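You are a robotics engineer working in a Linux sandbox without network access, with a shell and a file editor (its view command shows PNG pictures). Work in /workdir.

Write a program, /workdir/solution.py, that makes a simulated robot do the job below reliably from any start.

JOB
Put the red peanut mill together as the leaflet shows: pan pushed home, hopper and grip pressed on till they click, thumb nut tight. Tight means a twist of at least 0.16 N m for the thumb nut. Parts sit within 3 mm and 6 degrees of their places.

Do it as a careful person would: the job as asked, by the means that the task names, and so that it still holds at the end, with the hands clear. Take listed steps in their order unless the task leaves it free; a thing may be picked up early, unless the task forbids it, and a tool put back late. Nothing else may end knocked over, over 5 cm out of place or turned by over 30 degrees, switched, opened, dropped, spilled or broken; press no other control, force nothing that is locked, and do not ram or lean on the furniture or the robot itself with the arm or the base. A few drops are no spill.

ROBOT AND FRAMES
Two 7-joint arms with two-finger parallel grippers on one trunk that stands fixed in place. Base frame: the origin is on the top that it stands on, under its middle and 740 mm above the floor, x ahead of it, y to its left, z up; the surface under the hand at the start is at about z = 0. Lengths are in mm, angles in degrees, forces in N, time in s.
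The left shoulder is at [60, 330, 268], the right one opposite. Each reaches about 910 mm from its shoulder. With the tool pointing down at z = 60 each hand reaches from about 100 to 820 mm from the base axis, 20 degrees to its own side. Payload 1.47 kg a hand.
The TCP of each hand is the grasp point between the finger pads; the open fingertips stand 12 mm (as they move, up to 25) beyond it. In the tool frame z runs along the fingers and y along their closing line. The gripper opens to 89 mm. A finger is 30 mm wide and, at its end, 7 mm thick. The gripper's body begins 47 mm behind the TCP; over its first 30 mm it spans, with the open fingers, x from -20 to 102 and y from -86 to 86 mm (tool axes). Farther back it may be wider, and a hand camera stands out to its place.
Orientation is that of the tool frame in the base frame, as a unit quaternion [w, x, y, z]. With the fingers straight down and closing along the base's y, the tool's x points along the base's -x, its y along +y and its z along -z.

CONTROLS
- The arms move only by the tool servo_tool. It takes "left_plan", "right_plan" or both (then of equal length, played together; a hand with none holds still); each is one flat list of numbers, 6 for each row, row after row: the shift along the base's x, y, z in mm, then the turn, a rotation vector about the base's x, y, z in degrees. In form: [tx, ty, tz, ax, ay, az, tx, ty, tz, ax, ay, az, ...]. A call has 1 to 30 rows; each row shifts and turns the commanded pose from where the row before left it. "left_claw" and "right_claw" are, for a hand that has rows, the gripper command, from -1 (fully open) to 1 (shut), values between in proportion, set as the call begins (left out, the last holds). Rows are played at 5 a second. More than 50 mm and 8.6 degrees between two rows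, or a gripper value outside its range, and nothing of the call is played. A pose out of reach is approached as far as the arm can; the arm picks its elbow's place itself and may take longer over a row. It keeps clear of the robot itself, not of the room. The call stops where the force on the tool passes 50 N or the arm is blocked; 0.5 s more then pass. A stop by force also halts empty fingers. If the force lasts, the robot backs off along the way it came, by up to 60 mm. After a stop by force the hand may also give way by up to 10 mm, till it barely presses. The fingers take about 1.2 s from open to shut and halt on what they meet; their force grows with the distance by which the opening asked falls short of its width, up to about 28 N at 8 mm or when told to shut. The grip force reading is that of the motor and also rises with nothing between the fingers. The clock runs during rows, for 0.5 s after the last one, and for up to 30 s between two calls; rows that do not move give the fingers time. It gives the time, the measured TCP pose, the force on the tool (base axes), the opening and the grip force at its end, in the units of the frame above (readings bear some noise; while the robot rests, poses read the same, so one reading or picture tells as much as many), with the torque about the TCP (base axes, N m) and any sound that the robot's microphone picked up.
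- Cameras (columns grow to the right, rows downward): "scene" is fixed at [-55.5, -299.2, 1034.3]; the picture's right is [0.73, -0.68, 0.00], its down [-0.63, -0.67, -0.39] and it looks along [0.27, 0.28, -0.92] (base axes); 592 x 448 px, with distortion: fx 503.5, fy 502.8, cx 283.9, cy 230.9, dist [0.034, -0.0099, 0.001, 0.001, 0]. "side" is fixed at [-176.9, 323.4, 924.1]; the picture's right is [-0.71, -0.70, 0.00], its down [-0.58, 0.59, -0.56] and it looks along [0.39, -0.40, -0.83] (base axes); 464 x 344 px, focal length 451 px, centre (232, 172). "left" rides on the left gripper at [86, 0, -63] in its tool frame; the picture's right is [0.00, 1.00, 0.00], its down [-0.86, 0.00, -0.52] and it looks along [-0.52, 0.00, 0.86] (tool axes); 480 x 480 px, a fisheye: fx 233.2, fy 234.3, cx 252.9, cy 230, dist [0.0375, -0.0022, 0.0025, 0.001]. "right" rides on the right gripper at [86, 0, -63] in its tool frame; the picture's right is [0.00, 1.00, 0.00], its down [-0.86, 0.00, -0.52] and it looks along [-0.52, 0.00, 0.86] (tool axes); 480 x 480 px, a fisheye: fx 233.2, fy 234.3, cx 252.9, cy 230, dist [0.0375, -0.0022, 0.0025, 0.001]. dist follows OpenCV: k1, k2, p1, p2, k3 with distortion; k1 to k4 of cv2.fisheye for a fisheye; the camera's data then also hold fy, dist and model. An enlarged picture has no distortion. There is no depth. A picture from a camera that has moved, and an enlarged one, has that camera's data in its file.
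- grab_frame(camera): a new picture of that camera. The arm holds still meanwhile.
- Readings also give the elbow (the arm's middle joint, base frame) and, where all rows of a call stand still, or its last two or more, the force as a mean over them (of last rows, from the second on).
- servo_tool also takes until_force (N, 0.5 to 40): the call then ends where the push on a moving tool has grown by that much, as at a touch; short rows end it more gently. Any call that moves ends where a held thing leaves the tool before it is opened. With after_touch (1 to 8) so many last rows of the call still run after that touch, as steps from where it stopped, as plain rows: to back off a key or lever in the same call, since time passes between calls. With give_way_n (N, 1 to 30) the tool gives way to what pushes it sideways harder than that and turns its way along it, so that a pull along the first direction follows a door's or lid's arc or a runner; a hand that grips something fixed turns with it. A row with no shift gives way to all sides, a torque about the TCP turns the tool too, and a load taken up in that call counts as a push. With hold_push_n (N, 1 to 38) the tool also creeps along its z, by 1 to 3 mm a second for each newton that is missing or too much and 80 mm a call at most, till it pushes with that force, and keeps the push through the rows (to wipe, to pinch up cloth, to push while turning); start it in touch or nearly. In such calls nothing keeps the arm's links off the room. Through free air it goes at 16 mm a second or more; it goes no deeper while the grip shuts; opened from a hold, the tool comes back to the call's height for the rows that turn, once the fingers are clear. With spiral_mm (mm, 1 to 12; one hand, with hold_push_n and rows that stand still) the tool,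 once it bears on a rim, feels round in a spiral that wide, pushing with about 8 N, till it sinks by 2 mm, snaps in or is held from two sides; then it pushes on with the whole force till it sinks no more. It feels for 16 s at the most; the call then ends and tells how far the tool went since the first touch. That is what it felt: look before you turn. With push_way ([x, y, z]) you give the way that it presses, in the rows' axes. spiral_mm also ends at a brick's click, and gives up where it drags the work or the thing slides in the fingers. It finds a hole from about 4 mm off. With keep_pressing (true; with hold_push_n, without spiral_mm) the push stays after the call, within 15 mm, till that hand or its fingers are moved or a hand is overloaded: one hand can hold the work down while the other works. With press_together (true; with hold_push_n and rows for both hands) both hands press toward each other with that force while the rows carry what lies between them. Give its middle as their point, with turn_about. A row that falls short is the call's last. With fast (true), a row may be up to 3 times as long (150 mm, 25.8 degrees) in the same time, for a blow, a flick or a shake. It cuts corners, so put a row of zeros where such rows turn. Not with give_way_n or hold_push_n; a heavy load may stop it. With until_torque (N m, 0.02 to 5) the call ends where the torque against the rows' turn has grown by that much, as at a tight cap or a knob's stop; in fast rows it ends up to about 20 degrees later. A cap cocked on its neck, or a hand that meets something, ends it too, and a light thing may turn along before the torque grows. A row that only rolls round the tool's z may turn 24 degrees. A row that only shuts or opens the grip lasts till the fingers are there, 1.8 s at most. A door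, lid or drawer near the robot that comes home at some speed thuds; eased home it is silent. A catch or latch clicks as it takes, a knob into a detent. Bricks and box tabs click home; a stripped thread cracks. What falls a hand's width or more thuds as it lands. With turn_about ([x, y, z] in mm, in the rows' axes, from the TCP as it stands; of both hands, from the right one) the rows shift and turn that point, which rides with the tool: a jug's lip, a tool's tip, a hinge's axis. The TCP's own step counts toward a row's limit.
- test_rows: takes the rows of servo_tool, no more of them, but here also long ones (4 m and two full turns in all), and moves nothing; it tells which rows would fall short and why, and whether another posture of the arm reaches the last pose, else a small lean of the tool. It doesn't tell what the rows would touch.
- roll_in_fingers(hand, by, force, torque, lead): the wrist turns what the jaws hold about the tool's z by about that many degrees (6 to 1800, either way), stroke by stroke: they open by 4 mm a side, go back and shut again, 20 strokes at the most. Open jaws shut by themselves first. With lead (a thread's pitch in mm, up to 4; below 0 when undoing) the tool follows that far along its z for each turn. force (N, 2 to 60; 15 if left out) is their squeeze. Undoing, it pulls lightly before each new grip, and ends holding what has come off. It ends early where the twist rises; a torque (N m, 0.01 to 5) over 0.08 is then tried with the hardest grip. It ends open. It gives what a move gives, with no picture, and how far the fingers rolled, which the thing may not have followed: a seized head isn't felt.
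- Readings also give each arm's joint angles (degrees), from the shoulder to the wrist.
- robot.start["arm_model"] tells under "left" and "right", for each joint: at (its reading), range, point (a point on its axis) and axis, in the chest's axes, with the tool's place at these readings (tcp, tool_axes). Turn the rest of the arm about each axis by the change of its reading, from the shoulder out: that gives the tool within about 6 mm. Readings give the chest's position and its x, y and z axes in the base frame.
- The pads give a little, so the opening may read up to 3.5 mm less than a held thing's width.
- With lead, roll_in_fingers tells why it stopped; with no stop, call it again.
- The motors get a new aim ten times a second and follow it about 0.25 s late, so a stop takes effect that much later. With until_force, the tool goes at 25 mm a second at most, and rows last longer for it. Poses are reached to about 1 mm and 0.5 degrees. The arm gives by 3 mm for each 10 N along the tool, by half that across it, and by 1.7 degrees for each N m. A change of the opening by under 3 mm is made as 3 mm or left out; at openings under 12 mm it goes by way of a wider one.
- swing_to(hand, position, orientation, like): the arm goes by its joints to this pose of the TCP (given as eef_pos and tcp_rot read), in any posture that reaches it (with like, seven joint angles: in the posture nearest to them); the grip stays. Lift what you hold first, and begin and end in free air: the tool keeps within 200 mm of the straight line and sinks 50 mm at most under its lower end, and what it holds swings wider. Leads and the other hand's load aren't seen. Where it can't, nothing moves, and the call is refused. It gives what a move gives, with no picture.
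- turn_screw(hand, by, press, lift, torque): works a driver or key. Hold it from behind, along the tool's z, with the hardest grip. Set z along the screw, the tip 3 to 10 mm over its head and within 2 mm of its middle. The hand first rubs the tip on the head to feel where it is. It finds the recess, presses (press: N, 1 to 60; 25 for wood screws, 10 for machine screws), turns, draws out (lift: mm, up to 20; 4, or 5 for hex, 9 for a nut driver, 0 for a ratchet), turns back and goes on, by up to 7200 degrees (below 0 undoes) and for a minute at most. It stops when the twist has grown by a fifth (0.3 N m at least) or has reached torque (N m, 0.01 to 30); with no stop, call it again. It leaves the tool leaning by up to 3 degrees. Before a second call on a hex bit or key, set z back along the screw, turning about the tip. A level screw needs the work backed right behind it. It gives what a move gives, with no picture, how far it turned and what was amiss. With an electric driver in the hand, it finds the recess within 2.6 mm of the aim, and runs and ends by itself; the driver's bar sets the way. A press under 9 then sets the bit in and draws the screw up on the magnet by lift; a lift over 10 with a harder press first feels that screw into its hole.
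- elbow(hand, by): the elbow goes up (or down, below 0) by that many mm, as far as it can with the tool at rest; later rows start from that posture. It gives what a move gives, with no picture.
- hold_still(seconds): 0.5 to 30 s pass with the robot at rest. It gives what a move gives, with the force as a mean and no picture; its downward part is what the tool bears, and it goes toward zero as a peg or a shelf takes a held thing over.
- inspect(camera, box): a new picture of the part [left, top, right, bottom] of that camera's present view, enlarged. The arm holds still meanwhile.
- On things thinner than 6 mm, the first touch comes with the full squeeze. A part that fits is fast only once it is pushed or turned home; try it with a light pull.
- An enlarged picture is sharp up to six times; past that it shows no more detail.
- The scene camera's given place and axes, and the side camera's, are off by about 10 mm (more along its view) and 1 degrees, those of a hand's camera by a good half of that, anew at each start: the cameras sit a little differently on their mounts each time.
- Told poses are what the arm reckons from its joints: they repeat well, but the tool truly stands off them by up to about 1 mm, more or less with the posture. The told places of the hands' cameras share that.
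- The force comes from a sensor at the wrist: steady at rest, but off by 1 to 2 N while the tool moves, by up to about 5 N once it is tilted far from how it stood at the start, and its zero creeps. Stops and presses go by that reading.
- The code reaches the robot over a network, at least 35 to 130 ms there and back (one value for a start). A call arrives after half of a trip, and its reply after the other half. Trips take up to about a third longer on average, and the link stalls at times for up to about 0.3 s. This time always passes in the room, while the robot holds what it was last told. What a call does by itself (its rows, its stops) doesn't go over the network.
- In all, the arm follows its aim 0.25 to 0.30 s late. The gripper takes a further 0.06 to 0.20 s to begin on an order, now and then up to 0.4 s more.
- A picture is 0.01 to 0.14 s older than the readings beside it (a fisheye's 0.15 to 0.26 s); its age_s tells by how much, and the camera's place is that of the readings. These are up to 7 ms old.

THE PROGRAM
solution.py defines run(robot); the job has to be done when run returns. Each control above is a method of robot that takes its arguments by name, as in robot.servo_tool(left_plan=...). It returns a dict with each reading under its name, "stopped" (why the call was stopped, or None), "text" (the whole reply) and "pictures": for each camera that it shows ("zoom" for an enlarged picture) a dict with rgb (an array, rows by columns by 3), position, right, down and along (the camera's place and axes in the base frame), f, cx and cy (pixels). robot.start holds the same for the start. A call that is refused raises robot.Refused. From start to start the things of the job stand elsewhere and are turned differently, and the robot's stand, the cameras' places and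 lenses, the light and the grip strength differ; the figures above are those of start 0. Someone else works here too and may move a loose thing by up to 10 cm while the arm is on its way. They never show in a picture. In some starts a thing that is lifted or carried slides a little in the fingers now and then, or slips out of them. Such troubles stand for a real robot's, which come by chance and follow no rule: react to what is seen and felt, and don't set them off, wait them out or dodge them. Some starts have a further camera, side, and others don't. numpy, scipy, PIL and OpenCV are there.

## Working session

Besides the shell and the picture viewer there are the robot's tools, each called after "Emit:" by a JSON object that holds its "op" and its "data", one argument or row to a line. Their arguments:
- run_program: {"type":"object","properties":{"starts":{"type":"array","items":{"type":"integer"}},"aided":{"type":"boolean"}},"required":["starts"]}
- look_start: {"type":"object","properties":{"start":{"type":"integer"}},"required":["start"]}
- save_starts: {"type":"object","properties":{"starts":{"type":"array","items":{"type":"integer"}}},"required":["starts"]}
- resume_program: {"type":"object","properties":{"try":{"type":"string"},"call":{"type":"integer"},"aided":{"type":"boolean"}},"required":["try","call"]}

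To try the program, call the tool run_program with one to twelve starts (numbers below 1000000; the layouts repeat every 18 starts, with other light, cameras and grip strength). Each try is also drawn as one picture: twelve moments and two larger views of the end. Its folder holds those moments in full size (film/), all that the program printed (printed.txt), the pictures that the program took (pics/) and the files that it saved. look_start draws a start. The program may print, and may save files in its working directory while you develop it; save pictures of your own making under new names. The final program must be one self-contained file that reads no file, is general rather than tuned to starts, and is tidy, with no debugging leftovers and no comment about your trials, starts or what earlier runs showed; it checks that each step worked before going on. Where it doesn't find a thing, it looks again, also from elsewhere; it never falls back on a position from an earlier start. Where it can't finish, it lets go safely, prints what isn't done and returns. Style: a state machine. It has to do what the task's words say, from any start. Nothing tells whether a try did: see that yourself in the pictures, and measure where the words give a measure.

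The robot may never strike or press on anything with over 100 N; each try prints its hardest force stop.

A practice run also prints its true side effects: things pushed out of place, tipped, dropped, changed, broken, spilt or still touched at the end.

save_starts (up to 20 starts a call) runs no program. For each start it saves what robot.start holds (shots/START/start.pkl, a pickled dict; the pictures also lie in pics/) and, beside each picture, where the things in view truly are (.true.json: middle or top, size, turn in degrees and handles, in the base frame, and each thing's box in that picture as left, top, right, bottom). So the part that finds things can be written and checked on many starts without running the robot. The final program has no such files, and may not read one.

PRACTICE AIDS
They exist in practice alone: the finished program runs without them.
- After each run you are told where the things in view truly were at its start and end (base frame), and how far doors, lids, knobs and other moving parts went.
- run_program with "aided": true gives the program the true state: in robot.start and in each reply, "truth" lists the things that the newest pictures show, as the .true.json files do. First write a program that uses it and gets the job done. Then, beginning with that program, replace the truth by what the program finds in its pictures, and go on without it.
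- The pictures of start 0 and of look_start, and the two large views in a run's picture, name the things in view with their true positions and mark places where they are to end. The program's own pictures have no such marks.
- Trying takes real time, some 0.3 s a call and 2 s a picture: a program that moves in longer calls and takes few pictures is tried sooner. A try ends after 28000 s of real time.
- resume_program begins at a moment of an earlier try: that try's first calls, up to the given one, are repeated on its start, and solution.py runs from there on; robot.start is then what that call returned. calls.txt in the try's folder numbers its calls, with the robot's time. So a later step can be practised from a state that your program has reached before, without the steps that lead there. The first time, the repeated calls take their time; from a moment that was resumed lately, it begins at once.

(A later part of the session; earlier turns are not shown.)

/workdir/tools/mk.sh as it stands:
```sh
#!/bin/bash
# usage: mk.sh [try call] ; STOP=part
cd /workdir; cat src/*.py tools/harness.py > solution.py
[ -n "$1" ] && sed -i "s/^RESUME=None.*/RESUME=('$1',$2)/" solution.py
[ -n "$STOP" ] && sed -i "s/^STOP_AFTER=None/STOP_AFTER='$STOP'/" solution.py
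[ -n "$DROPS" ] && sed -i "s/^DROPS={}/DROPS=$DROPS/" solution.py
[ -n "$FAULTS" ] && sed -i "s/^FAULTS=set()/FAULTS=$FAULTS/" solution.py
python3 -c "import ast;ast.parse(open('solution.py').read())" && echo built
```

```bash
cd /workdir; head -30 runs/042_start77/log.txt | cut -c1-220; grep -E "REFUSED|short|reach|TROUBLE" runs/042_start77/log.txt | cut -c1-200; tools/mk.sh
```

```text
497 cover pick (sim 0, real 509)
   > 500 test_rows ["hand would fall short: row 1, 2 (row 1: the arm would meet the robot's body; short by 12.0 mm and 0.0 degrees;"]
   POSTURE OFF 503 [ 74.   1.  -1. 134.  71.  44. -22.] [61.3, 0.8, 11.2, 134.1, 71.2, 43.6, -22.1]
   POSTURE OFF 504 [  77.    2.   -6.  141.  103.   43. -137.] [59.1, 2.2, 11.8, 140.9, 103.3, 42.1, -137.7]
   begin right cost 7.6 w59 yaw -60 lean -60 at [ 4.7 -8.2 31.3] q [77, 2, -6, 141, 103, 43, -137]
   confirm 507 cover [0.64] w0.59 n339 [ 0.8  0.9 -0.4] [ 0.2 -0.2  0. ] 
   confirm 510 cover [0.68] w0.61 n281 [ 0.2 -0.4 -0. ] [-0.1  0.4 -0. ] 
   > 512 r  p [80.1, 226.5, 33.0] F [0.4, -1.6, 0.3] w 58.7
514 cover carry (sim 829, real 534)
   REFUSED swing_to it found no way there; nothing right [72, 6, 1, 121, 32, 78, -2] from [[13, -26, -5, 118, -14, 97, 128], [58, 2, 13, 141, 103, 42, -138]]
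   REFUSED swing_to it found no way there; nothing right [86, 13, -11, 106, -38, 106, 138] from [[13, -26, -5, 119, -14, 97, 128], [70, -3, 3, 120, 18, 76, 20]]
   REFUSED swing_to it found no way there; nothing right [87, 9, -11, 90, -44, 123, 125] from [[13, -26, -5, 119, -14, 97, 128], [70, -3, 3, 120, 18, 76, 20]]
   REFUSED swing_to it found no way there; nothing right [86, 13, -11, 106, -38, 106, 138] from [[13, -26, -5, 118, -14, 97, 128], [70, -3, 3, 120, 18, 76, 20]]
   REFUSED swing_to it found no way there; nothing right [87, 9, -11, 90, -44, 123, 125] from [[13, -26, -5, 118, -14, 97, 128], [70, -3, 3, 120, 18, 76, 20]]
   REFUSED swing_to it found no way there; nothing right [86, 16, -11, 110, -37, 100, 142] from [[13, -26, -5, 118, -14, 97, 128], [67, -3, 4, 89, 18, 105, 28]]
   begin right cost 1.6 to [  0.   0. 123.] tilt 0 q [27, 11, -6, 116, 44, 98, -142]
   measure 526 cover [0.49, 0.49] w0.44 n666 [-0.6 -0.7 -1. ] [0.6 0.  0. ] [0.44/231 [ 0.9 -0.8  0.1]] [0.51/958 [-0.2 -0.   0.2]]
526 cover insert (sim 850, real 557)
   measure 530 cover [0.6, 0.55] w0.53 n671 [ 0.   0.  -0.1] [ 0.1 -0.1  0. ] [0.43/226 [ 1.  -0.2  0.4]] [0.57/501 [-0.2  0.4  0.4]]
   ease 543 -31.8:0.2 -29.3:0.8 -28.0:0.1 -25.9:0.4 -23.6:0.2 -22.7:0.5 -20.0:0.4 -15.8:0.4 -5.6:0.8 -4.1:0.3 -2.3:0.1 -2.1:0.3/F6,2
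545 cover verify (sim 870, real 578)
   verify 548 cover [0.49, 0.59] w0.48 n594 [-0.4  0.3  1. ] [ 0.6 -0.2  0. ] [0.54/389 [ 0.8 -0.6  0.2]] [0.47/620 [-0.3  0.1  0.2]]
548 crank gauge (sim 871, real 581)
   gauge 557 square [0.56, 0.65] w0.55 n475 [-0.4 -0.3  0.6] [  0.    0.  -14.3] 
   square 30.7
557 crank pick (sim 883, real 590)
   begin right cost 3.0 w29 yaw 0 lean -15 at [-0.8  0.  29. ] q [29, -18, -8, 144, -2, 65, 155]
   confirm 562 crank [0.51] w0.49 n392 [-0.5 -0.1 -0.2] [ 0.6  0.6 -0.1] 
   confirm 565 crank [0.49] w0.48 n373 [-0.1  0.3  0.3] [ 0.1  0.1 -0.1] 
   > 567 r  p [345.0, -217.7, 38.6] F [-0.4, -0.2, -0.7] w 28.4
   > 500 test_rows ["hand would fall short: row 1, 2 (row 1: the arm would meet the robot's body; short by 12.0 mm and 0.0 degrees;"]
   REFUSED swing_to it found no way there; nothing right [72, 6, 1, 121, 32, 78, -2] from [[13, -26, -5, 118, -14, 97, 128], [58, 2, 13, 141, 103, 42, -138]]
   REFUSED swing_to it found no way there; nothing right [86, 13, -11, 106, -38, 106, 138] from [[13, -26, -5, 119, -14, 97, 128], [70, -3, 3, 120, 18, 76, 20]]
   REFUSED swing_to it found no way there; nothing right [87, 9, -11, 90, -44, 123, 125] from [[13, -26, -5, 119, -14, 97, 128], [70, -3, 3, 120, 18, 76, 20]]
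   REFUSED swing_to it found no way there; nothing right [86, 13, -11, 106, -38, 106, 138] from [[13, -26, -5, 118, -14, 97, 128], [70, -3, 3, 120, 18, 76, 20]]
   REFUSED swing_to it found no way there; nothing right [87, 9, -11, 90, -44, 123, 125] from [[13, -26, -5, 118, -14, 97, 128], [70, -3, 3, 120, 18, 76, 20]]
   REFUSED swing_to it found no way there; nothing right [86, 16, -11, 110, -37, 100, 142] from [[13, -26, -5, 118, -14, 97, 128], [67, -3, 4, 89, 18, 105, 28]]
built
```

Emit:
{"op": "run_program", "data": {
  "starts": [84,85,86,87,88,89,90,91,92]
}}

```text
start 84: the program ran to its end; ended at 1051 s after 588 calls; force stops 0; side effects: none; picture: runs/043_start84/film.png
truly, at the start (base frame, mm): peanut mill middle [226.0, -114.0, 90.0], turned -87.0 degrees; catch pan middle [117.0, 114.0, 25.0], turned 12.0 degrees; ring burr middle [340.0, -435.0, 17.0], turned -144.0 degrees; auger middle [157.0, -497.0, 15.0], turned 2.0 degrees; hopper cover middle [368.0, 175.0, 17.0], turned -72.0 degrees; crank middle [375.0, -217.0, 26.0], turned -165.0 degrees; hopper middle [255.0, 105.0, 36.0], turned -20.0 degrees; thumb nut middle [401.0, 44.0, 16.0], turned 106.0 degrees; crank grip middle [474.0, -324.0, 14.0], turned -158.0 degrees; mill leaflet middle [555.0, -90.0, 133.0], turned -87.0 degrees; mill board middle [276.0, -111.0, 12.0], turned -87.0 degrees
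truly, at the end (base frame, mm): peanut mill middle [226.0, -114.0, 90.0], turned -87.0 degrees; catch pan middle [229.0, -113.0, 36.0], turned -87.0 degrees; ring burr middle [246.0, -113.0, 82.0], turned -87.0 degrees; auger middle [246.0, -112.0, 116.0], turned 93.0 degrees; hopper cover middle [246.0, -113.0, 140.0], turned -114.0 degrees; crank middle [248.0, -149.0, 163.0], turned -87.0 degrees; hopper middle [246.0, -113.0, 110.0], turned -17.0 degrees; thumb nut middle [246.0, -113.0, 169.0], turned -71.0 degrees; crank grip middle [250.0, -188.0, 177.0], turned -146.0 degrees
auger, carry: it has shifted in the fingers
The mill is assembled.

start 85: the program ran to its end; ended at 971 s after 560 calls; force stops 0; side effects: none; picture: runs/043_start85/film.png
truly, at the start (base frame, mm): peanut mill middle [279.0, 30.0, 90.0], turned -94.0 degrees; catch pan middle [264.0, 158.0, 26.0], turned 117.0 degrees; ring burr middle [448.0, -114.0, 20.0], turned 178.0 degrees; auger middle [377.0, -130.0, 54.0], turned -97.0 degrees; hopper cover middle [424.0, 173.0, 17.0], turned 172.0 degrees; crank middle [268.0, -248.0, 21.0], turned -25.0 degrees; hopper middle [362.0, 328.0, 36.0], turned -70.0 degrees; thumb nut middle [262.0, 338.0, 16.0], turned -4.0 degrees; crank grip middle [441.0, -248.0, 22.0], turned 25.0 degrees; mill leaflet middle [608.0, -2.0, 133.0], turned -91.0 degrees; mill board middle [329.0, 27.0, 12.0], turned -94.0 degrees
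truly, at the end (base frame, mm): peanut mill middle [280.0, 30.0, 90.0], turned -94.0 degrees; catch pan middle [283.0, 30.0, 36.0], turned -94.0 degrees; ring burr middle [300.0, 29.0, 82.0], turned 86.0 degrees; auger middle [300.0, 29.0, 116.0], turned -94.0 degrees; hopper cover middle [300.0, 29.0, 140.0], turned 138.0 degrees; crank middle [298.0, -7.0, 163.0], turned -94.0 degrees; hopper middle [300.0, 29.0, 110.0], turned -119.0 degrees; thumb nut middle [300.0, 29.0, 169.0], turned -15.0 degrees; crank grip middle [296.0, -47.0, 177.0], turned -100.0 degrees; mill board middle [330.0, 27.0, 12.0], turned -94.0 degrees
grip, pick: the grip isn't in the left hand
The mill is assembled.

start 86: the program ran to its end; ended at 1120 s after 670 calls; force stops 0; side effects: none; picture: runs/043_start86/film.png
truly, at the start (base frame, mm): peanut mill middle [386.0, -53.0, 90.0], turned 103.0 degrees; catch pan middle [365.0, 92.0, 26.0], turned 1.0 degrees; ring burr middle [314.0, -188.0, 20.0], turned 76.0 degrees; auger middle [174.0, -190.0, 46.0], turned -139.0 degrees; hopper cover middle [485.0, 206.0, 17.0], turned 117.0 degrees; crank middle [351.0, -281.0, 21.0], turned -32.0 degrees; hopper middle [441.0, 115.0, 36.0], turned -83.0 degrees; thumb nut middle [297.0, 80.0, 16.0], turned 34.0 degrees; crank grip middle [53.0, -205.0, 14.0], turned -83.0 degrees; mill board middle [352.0, -61.0, 12.0], turned -90.0 degrees; mill leaflet middle [610.0, -101.0, 133.0], turned -89.0 degrees
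truly, at the end (base frame, mm): peanut mill middle [387.0, -54.0, 90.0], turned 103.0 degrees; catch pan middle [384.0, -55.0, 36.0], turned 103.0 degrees; ring burr middle [367.0, -59.0, 82.0], turned 103.0 degrees; auger middle [368.0, -59.0, 116.0], turned 102.0 degrees; hopper cover middle [367.0, -59.0, 140.0], turned 51.0 degrees; crank middle [359.0, -24.0, 163.0], turned 102.0 degrees; hopper middle [367.0, -59.0, 110.0], turned -130.0 degrees; thumb nut middle [367.0, -59.0, 169.0], turned -171.0 degrees; crank grip middle [351.0, 15.0, 177.0], turned -161.0 degrees; mill leaflet middle [610.0, -101.0, 133.0], turned -89.0 degrees
auger, insert: it wouldn't go in
grip, carry: the grip isn't in the right hand
The mill is assembled.

start 87: the program ran to its end; ended at 966 s after 558 calls; force stops 0; side effects: none; picture: runs/043_start87/film.png
truly, at the start (base frame, mm): peanut mill middle [299.0, 84.0, 90.0], turned -90.0 degrees; catch pan middle [373.0, 362.0, 26.0], turned 43.0 degrees; ring burr middle [271.0, -201.0, 20.0], turned 17.0 degrees; auger middle [115.0, -99.0, 46.0], turned -110.0 degrees; hopper cover middle [408.0, 224.0, 17.0], turned 177.0 degrees; crank middle [336.0, -76.0, 25.0], turned -29.0 degrees; hopper middle [260.0, 353.0, 36.0], turned -161.0 degrees; thumb nut middle [498.0, 320.0, 12.0], turned -83.0 degrees; crank grip middle [458.0, -261.0, 14.0], turned -67.0 degrees; mill leaflet middle [606.0, 76.0, 133.0], turned -89.0 degrees; mill board middle [349.0, 83.0, 12.0], turned -90.0 degrees
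truly, at the end (base frame, mm): peanut mill middle [299.0, 84.0, 90.0], turned -90.0 degrees; catch pan middle [302.0, 84.0, 36.0], turned -90.0 degrees; ring burr middle [319.0, 84.0, 82.0], turned -90.0 degrees; auger middle [319.0, 84.0, 116.0], turned -91.0 degrees; hopper cover middle [319.0, 84.0, 140.0], turned 146.0 degrees; crank middle [319.0, 48.0, 163.0], turned -91.0 degrees; hopper middle [319.0, 84.0, 110.0], turned 153.0 degrees; thumb nut middle [319.0, 84.0, 169.0], turned 44.0 degrees; crank grip middle [318.0, 8.0, 177.0], turned 146.0 degrees
The mill is assembled.

start 88: the program ran to its end; ended at 1360 s after 773 calls; force stops 0; side effects: none; picture: runs/043_start88/film.png
truly, at the start (base frame, mm): peanut mill middle [313.0, 29.0, 90.0], turned -175.0 degrees; catch pan middle [283.0, 168.0, 26.0], turned -92.0 degrees; ring burr middle [196.0, -105.0, 20.0], turned -77.0 degrees; auger middle [126.0, -224.0, 15.0], turned 106.0 degrees; hopper cover middle [138.0, 197.0, 9.0], turned -114.0 degrees; crank middle [422.0, -160.0, 25.0], turned -145.0 degrees; hopper middle [322.0, 266.0, 36.0], turned -98.0 degrees; thumb nut middle [438.0, 327.0, 16.0], turned -141.0 degrees; crank grip middle [403.0, -316.0, 14.0], turned -129.0 degrees; mill leaflet middle [610.0, 25.0, 133.0], turned -90.0 degrees; mill board middle [335.0, 31.0, 12.0], turned -92.0 degrees
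truly, at the end (base frame, mm): peanut mill middle [314.0, 30.0, 90.0], turned -175.0 degrees; catch pan middle [313.0, 27.0, 36.0], turned -175.0 degrees; ring burr middle [315.0, 10.0, 82.0], turned -175.0 degrees; auger middle [316.0, 10.0, 116.0], turned 6.0 degrees; hopper cover middle [316.0, 10.0, 140.0], turned -141.0 degrees; crank middle [280.0, 6.0, 163.0], turned -174.0 degrees; hopper middle [315.0, 10.0, 110.0], turned -118.0 degrees; thumb nut middle [315.0, 10.0, 169.0], turned 50.0 degrees; crank grip middle [240.0, 2.0, 177.0], turned -17.0 degrees
auger, set_down: it has shifted in the fingers
hopper, pick: the hopper isn't where it was
crank, pick: the crank isn't in the right hand
crank, pick: the crank isn't in the right hand
nut, pick: the nut isn't in the left hand
nut, carry: it has shifted in the fingers
grip, carry: the right arm's swing was cut short: stopped (right hand): the held thing left the tool; the commanded pose is now the measured one
The mill is assembled.

start 89: the program ran to its end; ended at 1180 s after 641 calls; force stops 0; side effects: none; picture: runs/043_start89/film.png
truly, at the start (base frame, mm): peanut mill middle [348.0, -47.0, 90.0], turned 43.0 degrees; catch pan middle [305.0, 119.0, 26.0], turned -11.0 degrees; ring burr middle [214.0, -254.0, 20.0], turned -1.0 degrees; auger middle [443.0, -234.0, 54.0], turned 13.0 degrees; hopper cover middle [333.0, 291.0, 14.0], turned 38.0 degrees; crank middle [442.0, 172.0, 21.0], turned -163.0 degrees; hopper middle [210.0, 169.0, 36.0], turned -85.0 degrees; thumb nut middle [213.0, 15.0, 16.0], turned -51.0 degrees; crank grip middle [331.0, -235.0, 22.0], turned -14.0 degrees; mill leaflet middle [618.0, -73.0, 133.0], turned -90.0 degrees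; mill board middle [341.0, -31.0, 12.0], turned -87.0 degrees
truly, at the end (base frame, mm): peanut mill middle [348.0, -47.0, 90.0], turned 43.0 degrees; catch pan middle [347.0, -45.0, 36.0], turned 43.0 degrees; ring burr middle [335.0, -32.0, 82.0], turned 43.0 degrees; auger middle [335.0, -32.0, 116.0], turned 43.0 degrees; hopper cover middle [335.0, -32.0, 140.0], turned -24.0 degrees; crank middle [361.0, -8.0, 163.0], turned 43.0 degrees; hopper middle [335.0, -32.0, 110.0], turned -118.0 degrees; thumb nut middle [335.0, -32.0, 169.0], turned 146.0 degrees; crank grip middle [390.0, 20.0, 177.0], turned -149.0 degrees; mill leaflet middle [618.0, -73.0, 133.0], turned -90.0 degrees; mill board middle [341.0, -31.0, 12.0], turned -87.0 degrees
pan, pick: the pan isn't where it was
grip, carry: the left arm's swing was cut short: stopped (left hand): the held thing left the tool; the commanded pose is now the measured one
The mill is assembled.

start 90: the program ran to its end; ended at 988 s after 563 calls; force stops 0; side effects: none; picture: runs/043_start90/film.png
truly, at the start (base frame, mm): peanut mill middle [244.0, -20.0, 90.0], turned -91.0 degrees; catch pan middle [140.0, 167.0, 23.0], turned -60.0 degrees; ring burr middle [91.0, -144.0, 12.0], turned -47.0 degrees; auger middle [250.0, -306.0, 54.0], turned 122.0 degrees; hopper cover middle [378.0, 222.0, 17.0], turned 101.0 degrees; crank middle [363.0, -169.0, 29.0], turned -107.0 degrees; hopper middle [229.0, 263.0, 36.0], turned -175.0 degrees; thumb nut middle [380.0, 114.0, 16.0], turned 69.0 degrees; crank grip middle [356.0, -417.0, 14.0], turned -99.0 degrees; mill leaflet middle [558.0, -130.0, 133.0], turned -89.0 degrees; mill board middle [294.0, -21.0, 12.0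], turned -91.0 degrees
truly, at the end (base frame, mm): peanut mill middle [244.0, -20.0, 90.0], turned -91.0 degrees; catch pan middle [247.0, -19.0, 36.0], turned -91.0 degrees; ring burr middle [264.0, -20.0, 82.0], turned -91.0 degrees; auger middle [264.0, -20.0, 116.0], turned 89.0 degrees; hopper cover middle [264.0, -20.0, 140.0], turned 55.0 degrees; crank middle [264.0, -56.0, 163.0], turned -91.0 degrees; hopper middle [264.0, -20.0, 110.0], turned -131.0 degrees; thumb nut middle [264.0, -20.0, 169.0], turned -115.0 degrees; crank grip middle [263.0, -96.0, 177.0], turned -89.0 degrees
The mill is assembled.

start 91: the program ran to its end; ended at 1213 s after 798 calls; force stops 0; side effects: none; picture: runs/043_start91/film.png
truly, at the start (base frame, mm): peanut mill middle [279.0, 64.0, 90.0], turned -94.0 degrees; catch pan middle [256.0, 202.0, 26.0], turned 51.0 degrees; ring burr middle [226.0, -110.0, 20.0], turned 179.0 degrees; auger middle [285.0, -304.0, 15.0], turned -13.0 degrees; hopper cover middle [368.0, 298.0, 17.0], turned -7.0 degrees; crank middle [452.0, -94.0, 21.0], turned -82.0 degrees; hopper middle [283.0, 349.0, 36.0], turned -138.0 degrees; thumb nut middle [464.0, 184.0, 16.0], turned 37.0 degrees; crank grip middle [437.0, -341.0, 14.0], turned 117.0 degrees; mill leaflet middle [611.0, 8.0, 133.0], turned -91.0 degrees; mill board middle [329.0, 61.0, 12.0], turned -94.0 degrees
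truly, at the end (base frame, mm): peanut mill middle [280.0, 66.0, 90.0], turned -94.0 degrees; catch pan middle [283.0, 66.0, 36.0], turned -94.0 degrees; ring burr middle [300.0, 65.0, 82.0], turned 85.0 degrees; auger middle [300.0, 64.0, 116.0], turned 83.0 degrees; hopper cover middle [300.0, 64.0, 140.0], turned -41.0 degrees; crank middle [296.0, 28.0, 163.0], turned -97.0 degrees; hopper middle [300.0, 64.0, 110.0], turned 173.0 degrees; thumb nut middle [300.0, 64.0, 169.0], turned -131.0 degrees; crank grip middle [291.0, -11.0, 177.0], turned 138.0 degrees
auger, insert: it wouldn't go in
auger, insert: it wouldn't go in
auger, carry: it has shifted in the fingers
grip, carry: it has shifted in the fingers
The mill is assembled.

start 92: the program ran to its end; ended at 1089 s after 724 calls; force stops 0; side effects: pm thumb nut on the floor; picture: runs/043_start92/film.png
truly, at the start (base frame, mm): peanut mill middle [285.0, 25.0, 90.0], turned -90.0 degrees; catch pan middle [205.0, 154.0, 26.0], turned 101.0 degrees; ring burr middle [301.0, -101.0, 20.0], turned -91.0 degrees; auger middle [392.0, -259.0, 54.0], turned 172.0 degrees; hopper cover middle [404.0, 283.0, 17.0], turned -101.0 degrees; crank middle [382.0, -208.0, 21.0], turned 0.0 degrees; hopper middle [254.0, 306.0, 36.0], turned -43.0 degrees; thumb nut middle [481.0, -86.0, 12.0], turned 55.0 degrees; crank grip middle [284.0, -336.0, 14.0], turned -63.0 degrees; mill leaflet middle [615.0, 66.0, 133.0], turned -91.0 degrees; mill board middle [335.0, 25.0, 12.0], turned -90.0 degrees
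truly, at the end (base frame, mm): peanut mill middle [285.0, 25.0, 90.0], turned -90.0 degrees; catch pan middle [288.0, 25.0, 36.0], turned -91.0 degrees; ring burr middle [305.0, 25.0, 82.0], turned 90.0 degrees; auger middle [305.0, 25.0, 116.0], turned -180.0 degrees; hopper cover middle [305.0, 25.0, 140.0], turned -125.0 degrees; crank middle [305.0, -11.0, 162.0], turned -90.0 degrees; hopper middle [305.0, 25.0, 110.0], turned -73.0 degrees; thumb nut middle [-1440.0, -938.0, -726.0], turned -14.0 degrees; crank grip middle [284.0, -336.0, 14.0], turned -63.0 degrees
nut, set_down: the right arm's swing was cut short: stopped (right hand): the held thing left the tool; the commanded pose is now the measured one
nut, take_stock: it wasn't found
nut, take_stock: it wasn't found
nut, take_stock: it wasn't found
Not done: nut, grip
```

```bash
cd /workdir; ls; ls runs | tail -30; wc -l src/*.py
```

```text
pics
runs
shots
solution.py
src
src_025
src_028
src_033
src_036
src_038
start0
tools
view
037_start63
037_start69
037_start70
037_start71
038_start72
038_start73
038_start74
038_start75
038_start76
038_start77
038_start78
038_start79
038_start80
038_start81
038_start82
038_start83
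039_start77
040_start77
041_start77
042_start77
043_start84
043_start85
043_start86
043_start87
043_start88
043_start89
043_start90
043_start91
043_start92
grip0.npy
    96 src/a_head.py
   161 src/b1_shapes.py
    91 src/b2_models.py
   226 src/b3_vision.py
    95 src/c_arm.py
   121 src/d_rig.py
   183 src/e_space.py
   110 src/f_find.py
    82 src/g1_world.py
    84 src/g2_locate.py
   167 src/h_scout.py
   324 src/i_plan.py
   192 src/j_work.py
   446 src/k_job.py
  2378 total
```

```bash
cd /workdir; cat runs/043_start92/log.txt | cut -c1-220 | tail -120
```

```text
   ease 212 -15.7:0.4 -14.2:0.6 -12.1:0.7 -9.7:0.4 -8.0:0.2 -6.3:0.2 -3.8:0.2 -1.9:0.3 -1.6:0.3/F4,1
214 burr verify (sim 348, real 393)
   verify 217 burr [0.64, 0.56] w0.54 n801 [0.3 0.6 0.5] [ 0.1 -0.2  0.1] [0.48/373 [0.7 0.6 0.3]] [0.53/614 [-0.5 -0.5  0.5]]
217 auger pick (sim 349, real 396)
   begin right cost 1.0 w19 yaw -165 lean 0 at [ 0.   0.  82.7] q [24, -25, -11, 142, -5, 63, 2]
   confirm 223 auger [0.56] w0.43 n110 [-0.9  0.   0.1] [-0.1  0.5 -0. ] 
   confirm 226 auger [0.62] w0.52 n107 [0.3 0.1 0.2] [ 0.2  0.  -0. ] 
   > 228 r  p [392.5, -258.8, 90.0] F [-0.4, 0.0, 0.1] w 17.6
230 auger carry (sim 382, real 427)
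   begin right cost 0.1 to [ 0.  0. 62.] tilt 0 q [63, -9, -7, 119, -1, 70, -3]
   measure 238 auger [0.43, 0.55] w0.44 n231 [-1.4  0.1  0.7] [ 0.6  0.3 -0. ] [0.47/913 [ 0.3 -0.5  0. ]] [0.51/814 [-0.4  1.5 -0.6]]
238 auger insert (sim 391, real 438)
   measure 242 auger [0.46, 0.54] w0.44 n210 [0.6 0.2 0.2] [ 0.1  0.1 -0. ] [0.48/864 [ 0.9 -1.7 -0. ]] [0.59/402 [-0.4  0.2 -0.6]]
   ease 259 -106.1:0.6 -104.2:0.6 -102.2:0.7 -100.0:0.5 -97.4:0.6 -95.7:0.6 -94.1:0.5 -79.7:0.7 -64.1:0.6 -47.7:0.2 -32.0:0.3 -16.3:0.3 -5.5:0.4/F0,2 -4.1:0.6 -2.2:0.6 -1.3:0.2/F3,3
261 auger verify (sim 420, real 471)
   verify 264 auger [0.5, 0.6] w0.37 n180 [-0.2 -0.6  0.2] [-0.1 -0.5 -0. ] [0.50/782 [ 0.1 -1.2  0.6]] [0.55/679 [-0.4  1.2 -0.7]]
264 hopper pick (sim 421, real 474)
   begin right cost 1.6 w59 yaw -90 lean -15 at [-0.  -4.2 57.8] q [74, 28, -2, 89, 8, 49, -23]
   confirm 271 hopper [0.78] w0.77 n312 [1.1 0.4 0.2] [-0.  -0.5  0. ] 
   confirm 274 hopper [0.72] w0.70 n308 [-0.3  0.4  0.1] [-0. -0. -0.] 
   > 276 r  p [254.6, 302.3, 67.1] F [-0.3, 0.0, 0.2] w 58.8
278 hopper carry (sim 450, real 496)
   begin right cost 0.3 to [ 0.  0. 74.] tilt 0 q [62, -19, -7, 137, -1, 47, -3]
   measure 286 hopper [0.54, 0.6] w0.47 n526 [-1.1 -0.6 -0.4] [ 0.2 -0.3  0. ] [0.48/661 [ 0.7 -1.5  0.3]] [0.49/704 [-0.9  0.2 -0.8]]
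286 hopper insert (sim 459, real 505)
   measure 290 hopper [0.68, 0.73] w0.64 n538 [ 0.3 -0.1 -0.6] [-0.2  0.3 -0. ] [0.45/411 [ 0.9 -0.8  1.1]] [0.51/554 [-0.6  0.4 -0.8]]
   ease 300 -16.0:0.7 -13.9:0.4 -12.3:0.4 -10.1:0.2 -7.9:0.3 -5.4:0.3 -4.4:0.4 -2.7:0.4 -2.6:0.4/F4,1
302 hopper verify (sim 481, real 526)
   verify 305 hopper [0.8, 0.72] w0.71 n526 [0.1 0.3 1.7] [-0.1  0.2  0. ] [0.42/635 [ 0.4 -0.9  0.6]] [0.50/390 [-1.   0.4 -1. ]]
305 hopper press (sim 482, real 528)
   begin left cost 0.1 (46, 0) q [59, -17, -7, 129, -2, 68, 8]
   > 320 l ['heard: snap'] p [304.7, 25.6, 160.4] F [-1.4, 3.1, 15.4] w 45.9
   ease 320 -0.8:0.0 0.1:0.2 0.2:0.4/F2,0 0.3:0.7/F7,2 0.5:0.6/F10,2 1.8:0.7/F13,2 2.1:0.4/F16,4
   > 321 l ['stopped in row 1 (left hand): the held thing left the tool'] p [303.4, 26.9, 165.7] F [0.5, 0.2, 0.1] w 42.8
323 hopper verify (sim 509, real 550)
   verify 325 hopper [0.82] w0.80 n269 [0.  0.2 0.6] [-0.   0.2  0. ] [0.52/580 [ 0.9 -0.   1.1]]
325 cover pick (sim 510, real 551)
   begin left cost 2.1 w59 yaw 165 lean 0 at [ 0.  -0.  29.9] q [19, -20, -11, 147, -5, 53, -4]
   confirm 330 cover [0.75] w0.72 n337 [ 0.6 -0.1  0.1] [-0.2  0.1 -0. ] 
   confirm 333 cover [0.73] w0.69 n334 [ 0.4 -0.1  0.1] [ 0.3 -0.2  0. ] 
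   > 335 l  p [403.9, 282.6, 39.0] F [0.3, 0.3, 0.6] w 58.8
337 cover carry (sim 532, real 568)
   begin left cost 0.1 to [  0.   0. 123.] tilt 0 q [59, -15, -7, 133, -2, 61, 8]
   measure 345 cover [0.54, 0.48] w0.45 n649 [ 0.3  0.1 -0.1] [ 0.1 -0.1 -0. ] [0.57/728 [ 0.5 -0.3  1.1]] [0.52/739 [ 0.8 -0.7  0.4]]
345 cover insert (sim 542, real 578)
   measure 349 cover [0.56, 0.57] w0.46 n644 [-0.  -0.2  0. ] [ 0.  0. -0.] [0.55/611 [-0.4  0.3  0.9]] [0.60/405 [-0.1 -0.   0.4]]
   ease 362 -31.6:0.4 -29.4:0.2 -28.3:0.5 -26.1:0.3 -24.0:0.1 -21.9:0.2 -19.9:0.3 -16.4:0.8 -6.2:0.3 -4.1:0.3 -1.9:0.2 -1.8:0.6/F3,1
364 cover verify (sim 562, real 596)
   verify 367 cover [0.6, 0.61] w0.54 n604 [0.1 0.3 0.6] [-0.1  0.4 -0. ] [0.59/580 [-0.2  0.1  1.1]] [0.49/545 [ 0.2 -0.3  0.3]]
367 crank gauge (sim 563, real 599)
   gauge 374 square [0.73, 0.56] w0.62 n448 [-0.3 -0.3  0.7] [-0.  -0.1 21.9] 
   square 36.9
374 crank pick (sim 572, real 605)
   begin left cost 2.4 w29 yaw 165 lean 0 at [ 0. -0. 28.] q [66, 31, -6, 86, 3, 64, 45]
   confirm 380 crank [0.67] w0.64 n359 [-0.3 -0.3  0.5] [-0.4 -0.6  0.1] 
   confirm 383 crank [0.61] w0.55 n355 [-0.2 -0.1  0.2] [ 0. -0.  0.] 
   > 385 l  p [345.9, -206.6, 38.0] F [0.0, -0.3, 0.4] w 28.8
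387 crank carry (sim 596, real 624)
   begin left cost 0.1 to [  0.    0.  143.3] tilt 0 q [56, -15, -5, 133, -1, 61, -16]
   measure 393 crank [0.62, 0.48] w0.49 n669 [ 0.1  0.1 -1.8] [ 0.5 -0.1 -0.5] [0.50/600 [-0.4  0.   1.3]] [0.48/829 [0.2 0.2 0.3]]
393 crank insert (sim 602, real 631)
   measure 397 crank [0.61, 0.53] w0.52 n634 [ 0.2 -0.1  0. ] [ 0.   0.3 -0. ] [0.50/589 [-0.2 -0.4  1. ]] [0.47/407 [ 0.5 -0.7  1. ]]
   ease 410 -24.3:0.4 -22.0:0.1 -20.1:0.4 -18.5:0.2 -15.8:0.0 -13.7:0.1 -12.0:0.5 -10.0:0.3 -6.3:0.0 -4.0:0.2 -2.0:0.3 -0.8:0.2/F2,1
   ease 420 -0.0:0.3/F-2,1 -0.0:0.4/F-2,1 -0.0:0.5/F-2,1 -0.0:0.4/F-2,1 -0.0:0.4/F-2,1 -0.1:0.4 -0.1:0.4/F-2,0 -0.1:0.3/F-2,1 -0.1:0.4/F-2,2 -0.1:0.3/F-2,1
422 crank verify (sim 629, real 661)
   verify 425 crank [0.53, 0.53] w0.52 n668 [-0.4 -0.3  0.5] [-0.5  3.7  0.6] [0.54/670 [-0.3  0.2  1.3]] [0.44/675 [ 0.8 -0.3  0.6]]
425 nut pick (sim 630, real 664)
   begin right cost 7.5 w27 yaw -15 lean 45 at [-8.9  2.4 28.6] q [41, 17, -9, 105, -4, 67, -135]
   confirm 432 nut [0.68] w0.65 n198 [ 0.  -1.2  0.1] [1.4 0.  0.1] 
   confirm 435 nut [0.67] w0.62 n204 [-0.5 -0.3 -0.1] [ 0.1  0.  -0. ] 
   > 437 r  p [490.2, -83.5, 35.0] F [-0.2, 0.0, 0.2] w 26.9
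439 nut carry (sim 660, real 684)
439 nut set_down (sim 660, real 684)
   > 440 swing_to ['heard: thud', 'stopped (right hand): the held thing left the tool; the commanded pose is now the measured one']
   POSTURE OFF 440 [ 34.  -4. -11. 131.  -4.  83.  -5.] [36.7, -2.8, -7.3, 129.3, -11.9, 71.9, -36.2]
  PRINT nut, set_down: the right arm's swing was cut short: stopped (right hand): the held thing left the tool; the commanded pose is now the measured one
!! TROUBLE
440 nut recover (sim 663, real 687)
441 nut seek (sim 665, real 688)
   > 443 hold_still ['heard: thud, thud']
   examine 459 nut [0.61, 0.12] w0.18 n437 [ 405.4 -103.5   17. ] tilt 92 yaw 72 
   examine 459 nut [0.61, 0.12] w0.18 n437 [ 405.4 -103.5   17. ] tilt 92 yaw 72 
   examine 465 nut [0.4, 0.51] w0.11 n102 [ 373.7 -155.3    0.4] tilt 78 yaw -79 
   examine 478 nut [0.43, 0.16] w0.15 n438 [217.   36.9  26.5] tilt 94 yaw 1 
   examine 484 nut [0.29, 0.23] w0.12 n196 [247.4  39.8  27.3] tilt 93 yaw -65 
484 nut take_stock (sim 723, real 737)
   examine 529 grip [0.67, 0.58] w0.51 n384 [ 284.9 -335.5   14.2] tilt 83 yaw -162 
   examine 536 nut [0.43, 0.12] w0.14 n445 [217.4  42.7  31. ] tilt 92 yaw -22 
   examine 549 nut [0.12, 0.56] w0.11 n372 [ 404.9 -108.6   16.8] tilt 64 yaw 107 
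   examine 549 nut [0.12, 0.56] w0.11 n372 [ 404.9 -108.6   16.8] tilt 64 yaw 107 
  PRINT nut, take_stock: it wasn't found
!! TROUBLE
549 nut recover (sim 821, real 810)
549 nut seek (sim 821, real 810)
549 nut take_stock (sim 821, real 810)
   examine 594 grip [0.67, 0.59] w0.53 n381 [ 284.8 -335.8   14.3] tilt 83 yaw 178 
   examine 601 nut [0.43] w0.17 n203 [535.3 288.9  43.8] tilt 115 yaw -124 
   examine 607 nut [0.15, 0.54] w0.20 n331 [527.4 222.9  18.4] tilt 123 yaw 1 
   examine 614 nut [0.34, 0.2] w0.09 n332 [230.9  19.4  33.3] tilt 95 yaw 2 
   examine 622 nut [0.52, 0.34] w0.04 n153 [ 403.5 -154.     4.7] tilt 82 yaw 87 
   examine 631 nut [0.1, 0.41] w0.07 n403 [ -86.  -332.4   12.9] tilt 96 yaw -19 
   examine 638 nut [0.23, 0.53] w0.28 n102 [ 403.9 -100.8    2.4] tilt 24 yaw -1 
  PRINT nut, take_stock: it wasn't found
!! TROUBLE
638 nut recover (sim 962, real 917)
638 nut seek (sim 962, real 917)
638 nut take_stock (sim 962, real 917)
   examine 682 grip [0.67, 0.59] w0.53 n382 [ 284.8 -335.7   14.2] tilt 83 yaw -143 
   examine 689 nut [0.54, 0.25] w0.02 n280 [531.4 248.9  25.6] tilt 98 yaw 172 
   examine 695 nut [0.62, 0.13] w0.12 n377 [ 403.3 -109.9   19.4] tilt 64 yaw 75 
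   examine 707 nut [0.19, 0.64] w0.27 n285 [ 402.2 -103.7    9.1] tilt 70 yaw -90 
   examine 707 nut [0.19, 0.64] w0.27 n285 [ 402.2 -103.7    9.1] tilt 70 yaw -90 
   examine 715 nut [0.2, 0.5] w0.12 n365 [222.7   9.1  26.3] tilt 65 yaw 165 
   examine 722 nut [0.34] w0.20 n93 [265.1   4.9  50.5] tilt 39 yaw 163 
  PRINT nut, take_stock: it wasn't found
!! TROUBLE
722 nut give_up (sim 1082, real 1008)
  PRINT Not done: nut, grip
truth {}
end 724 sim 1088.7 real 1010 {'nut': 10} mill [305.   25.9   8. ] -90.3
```

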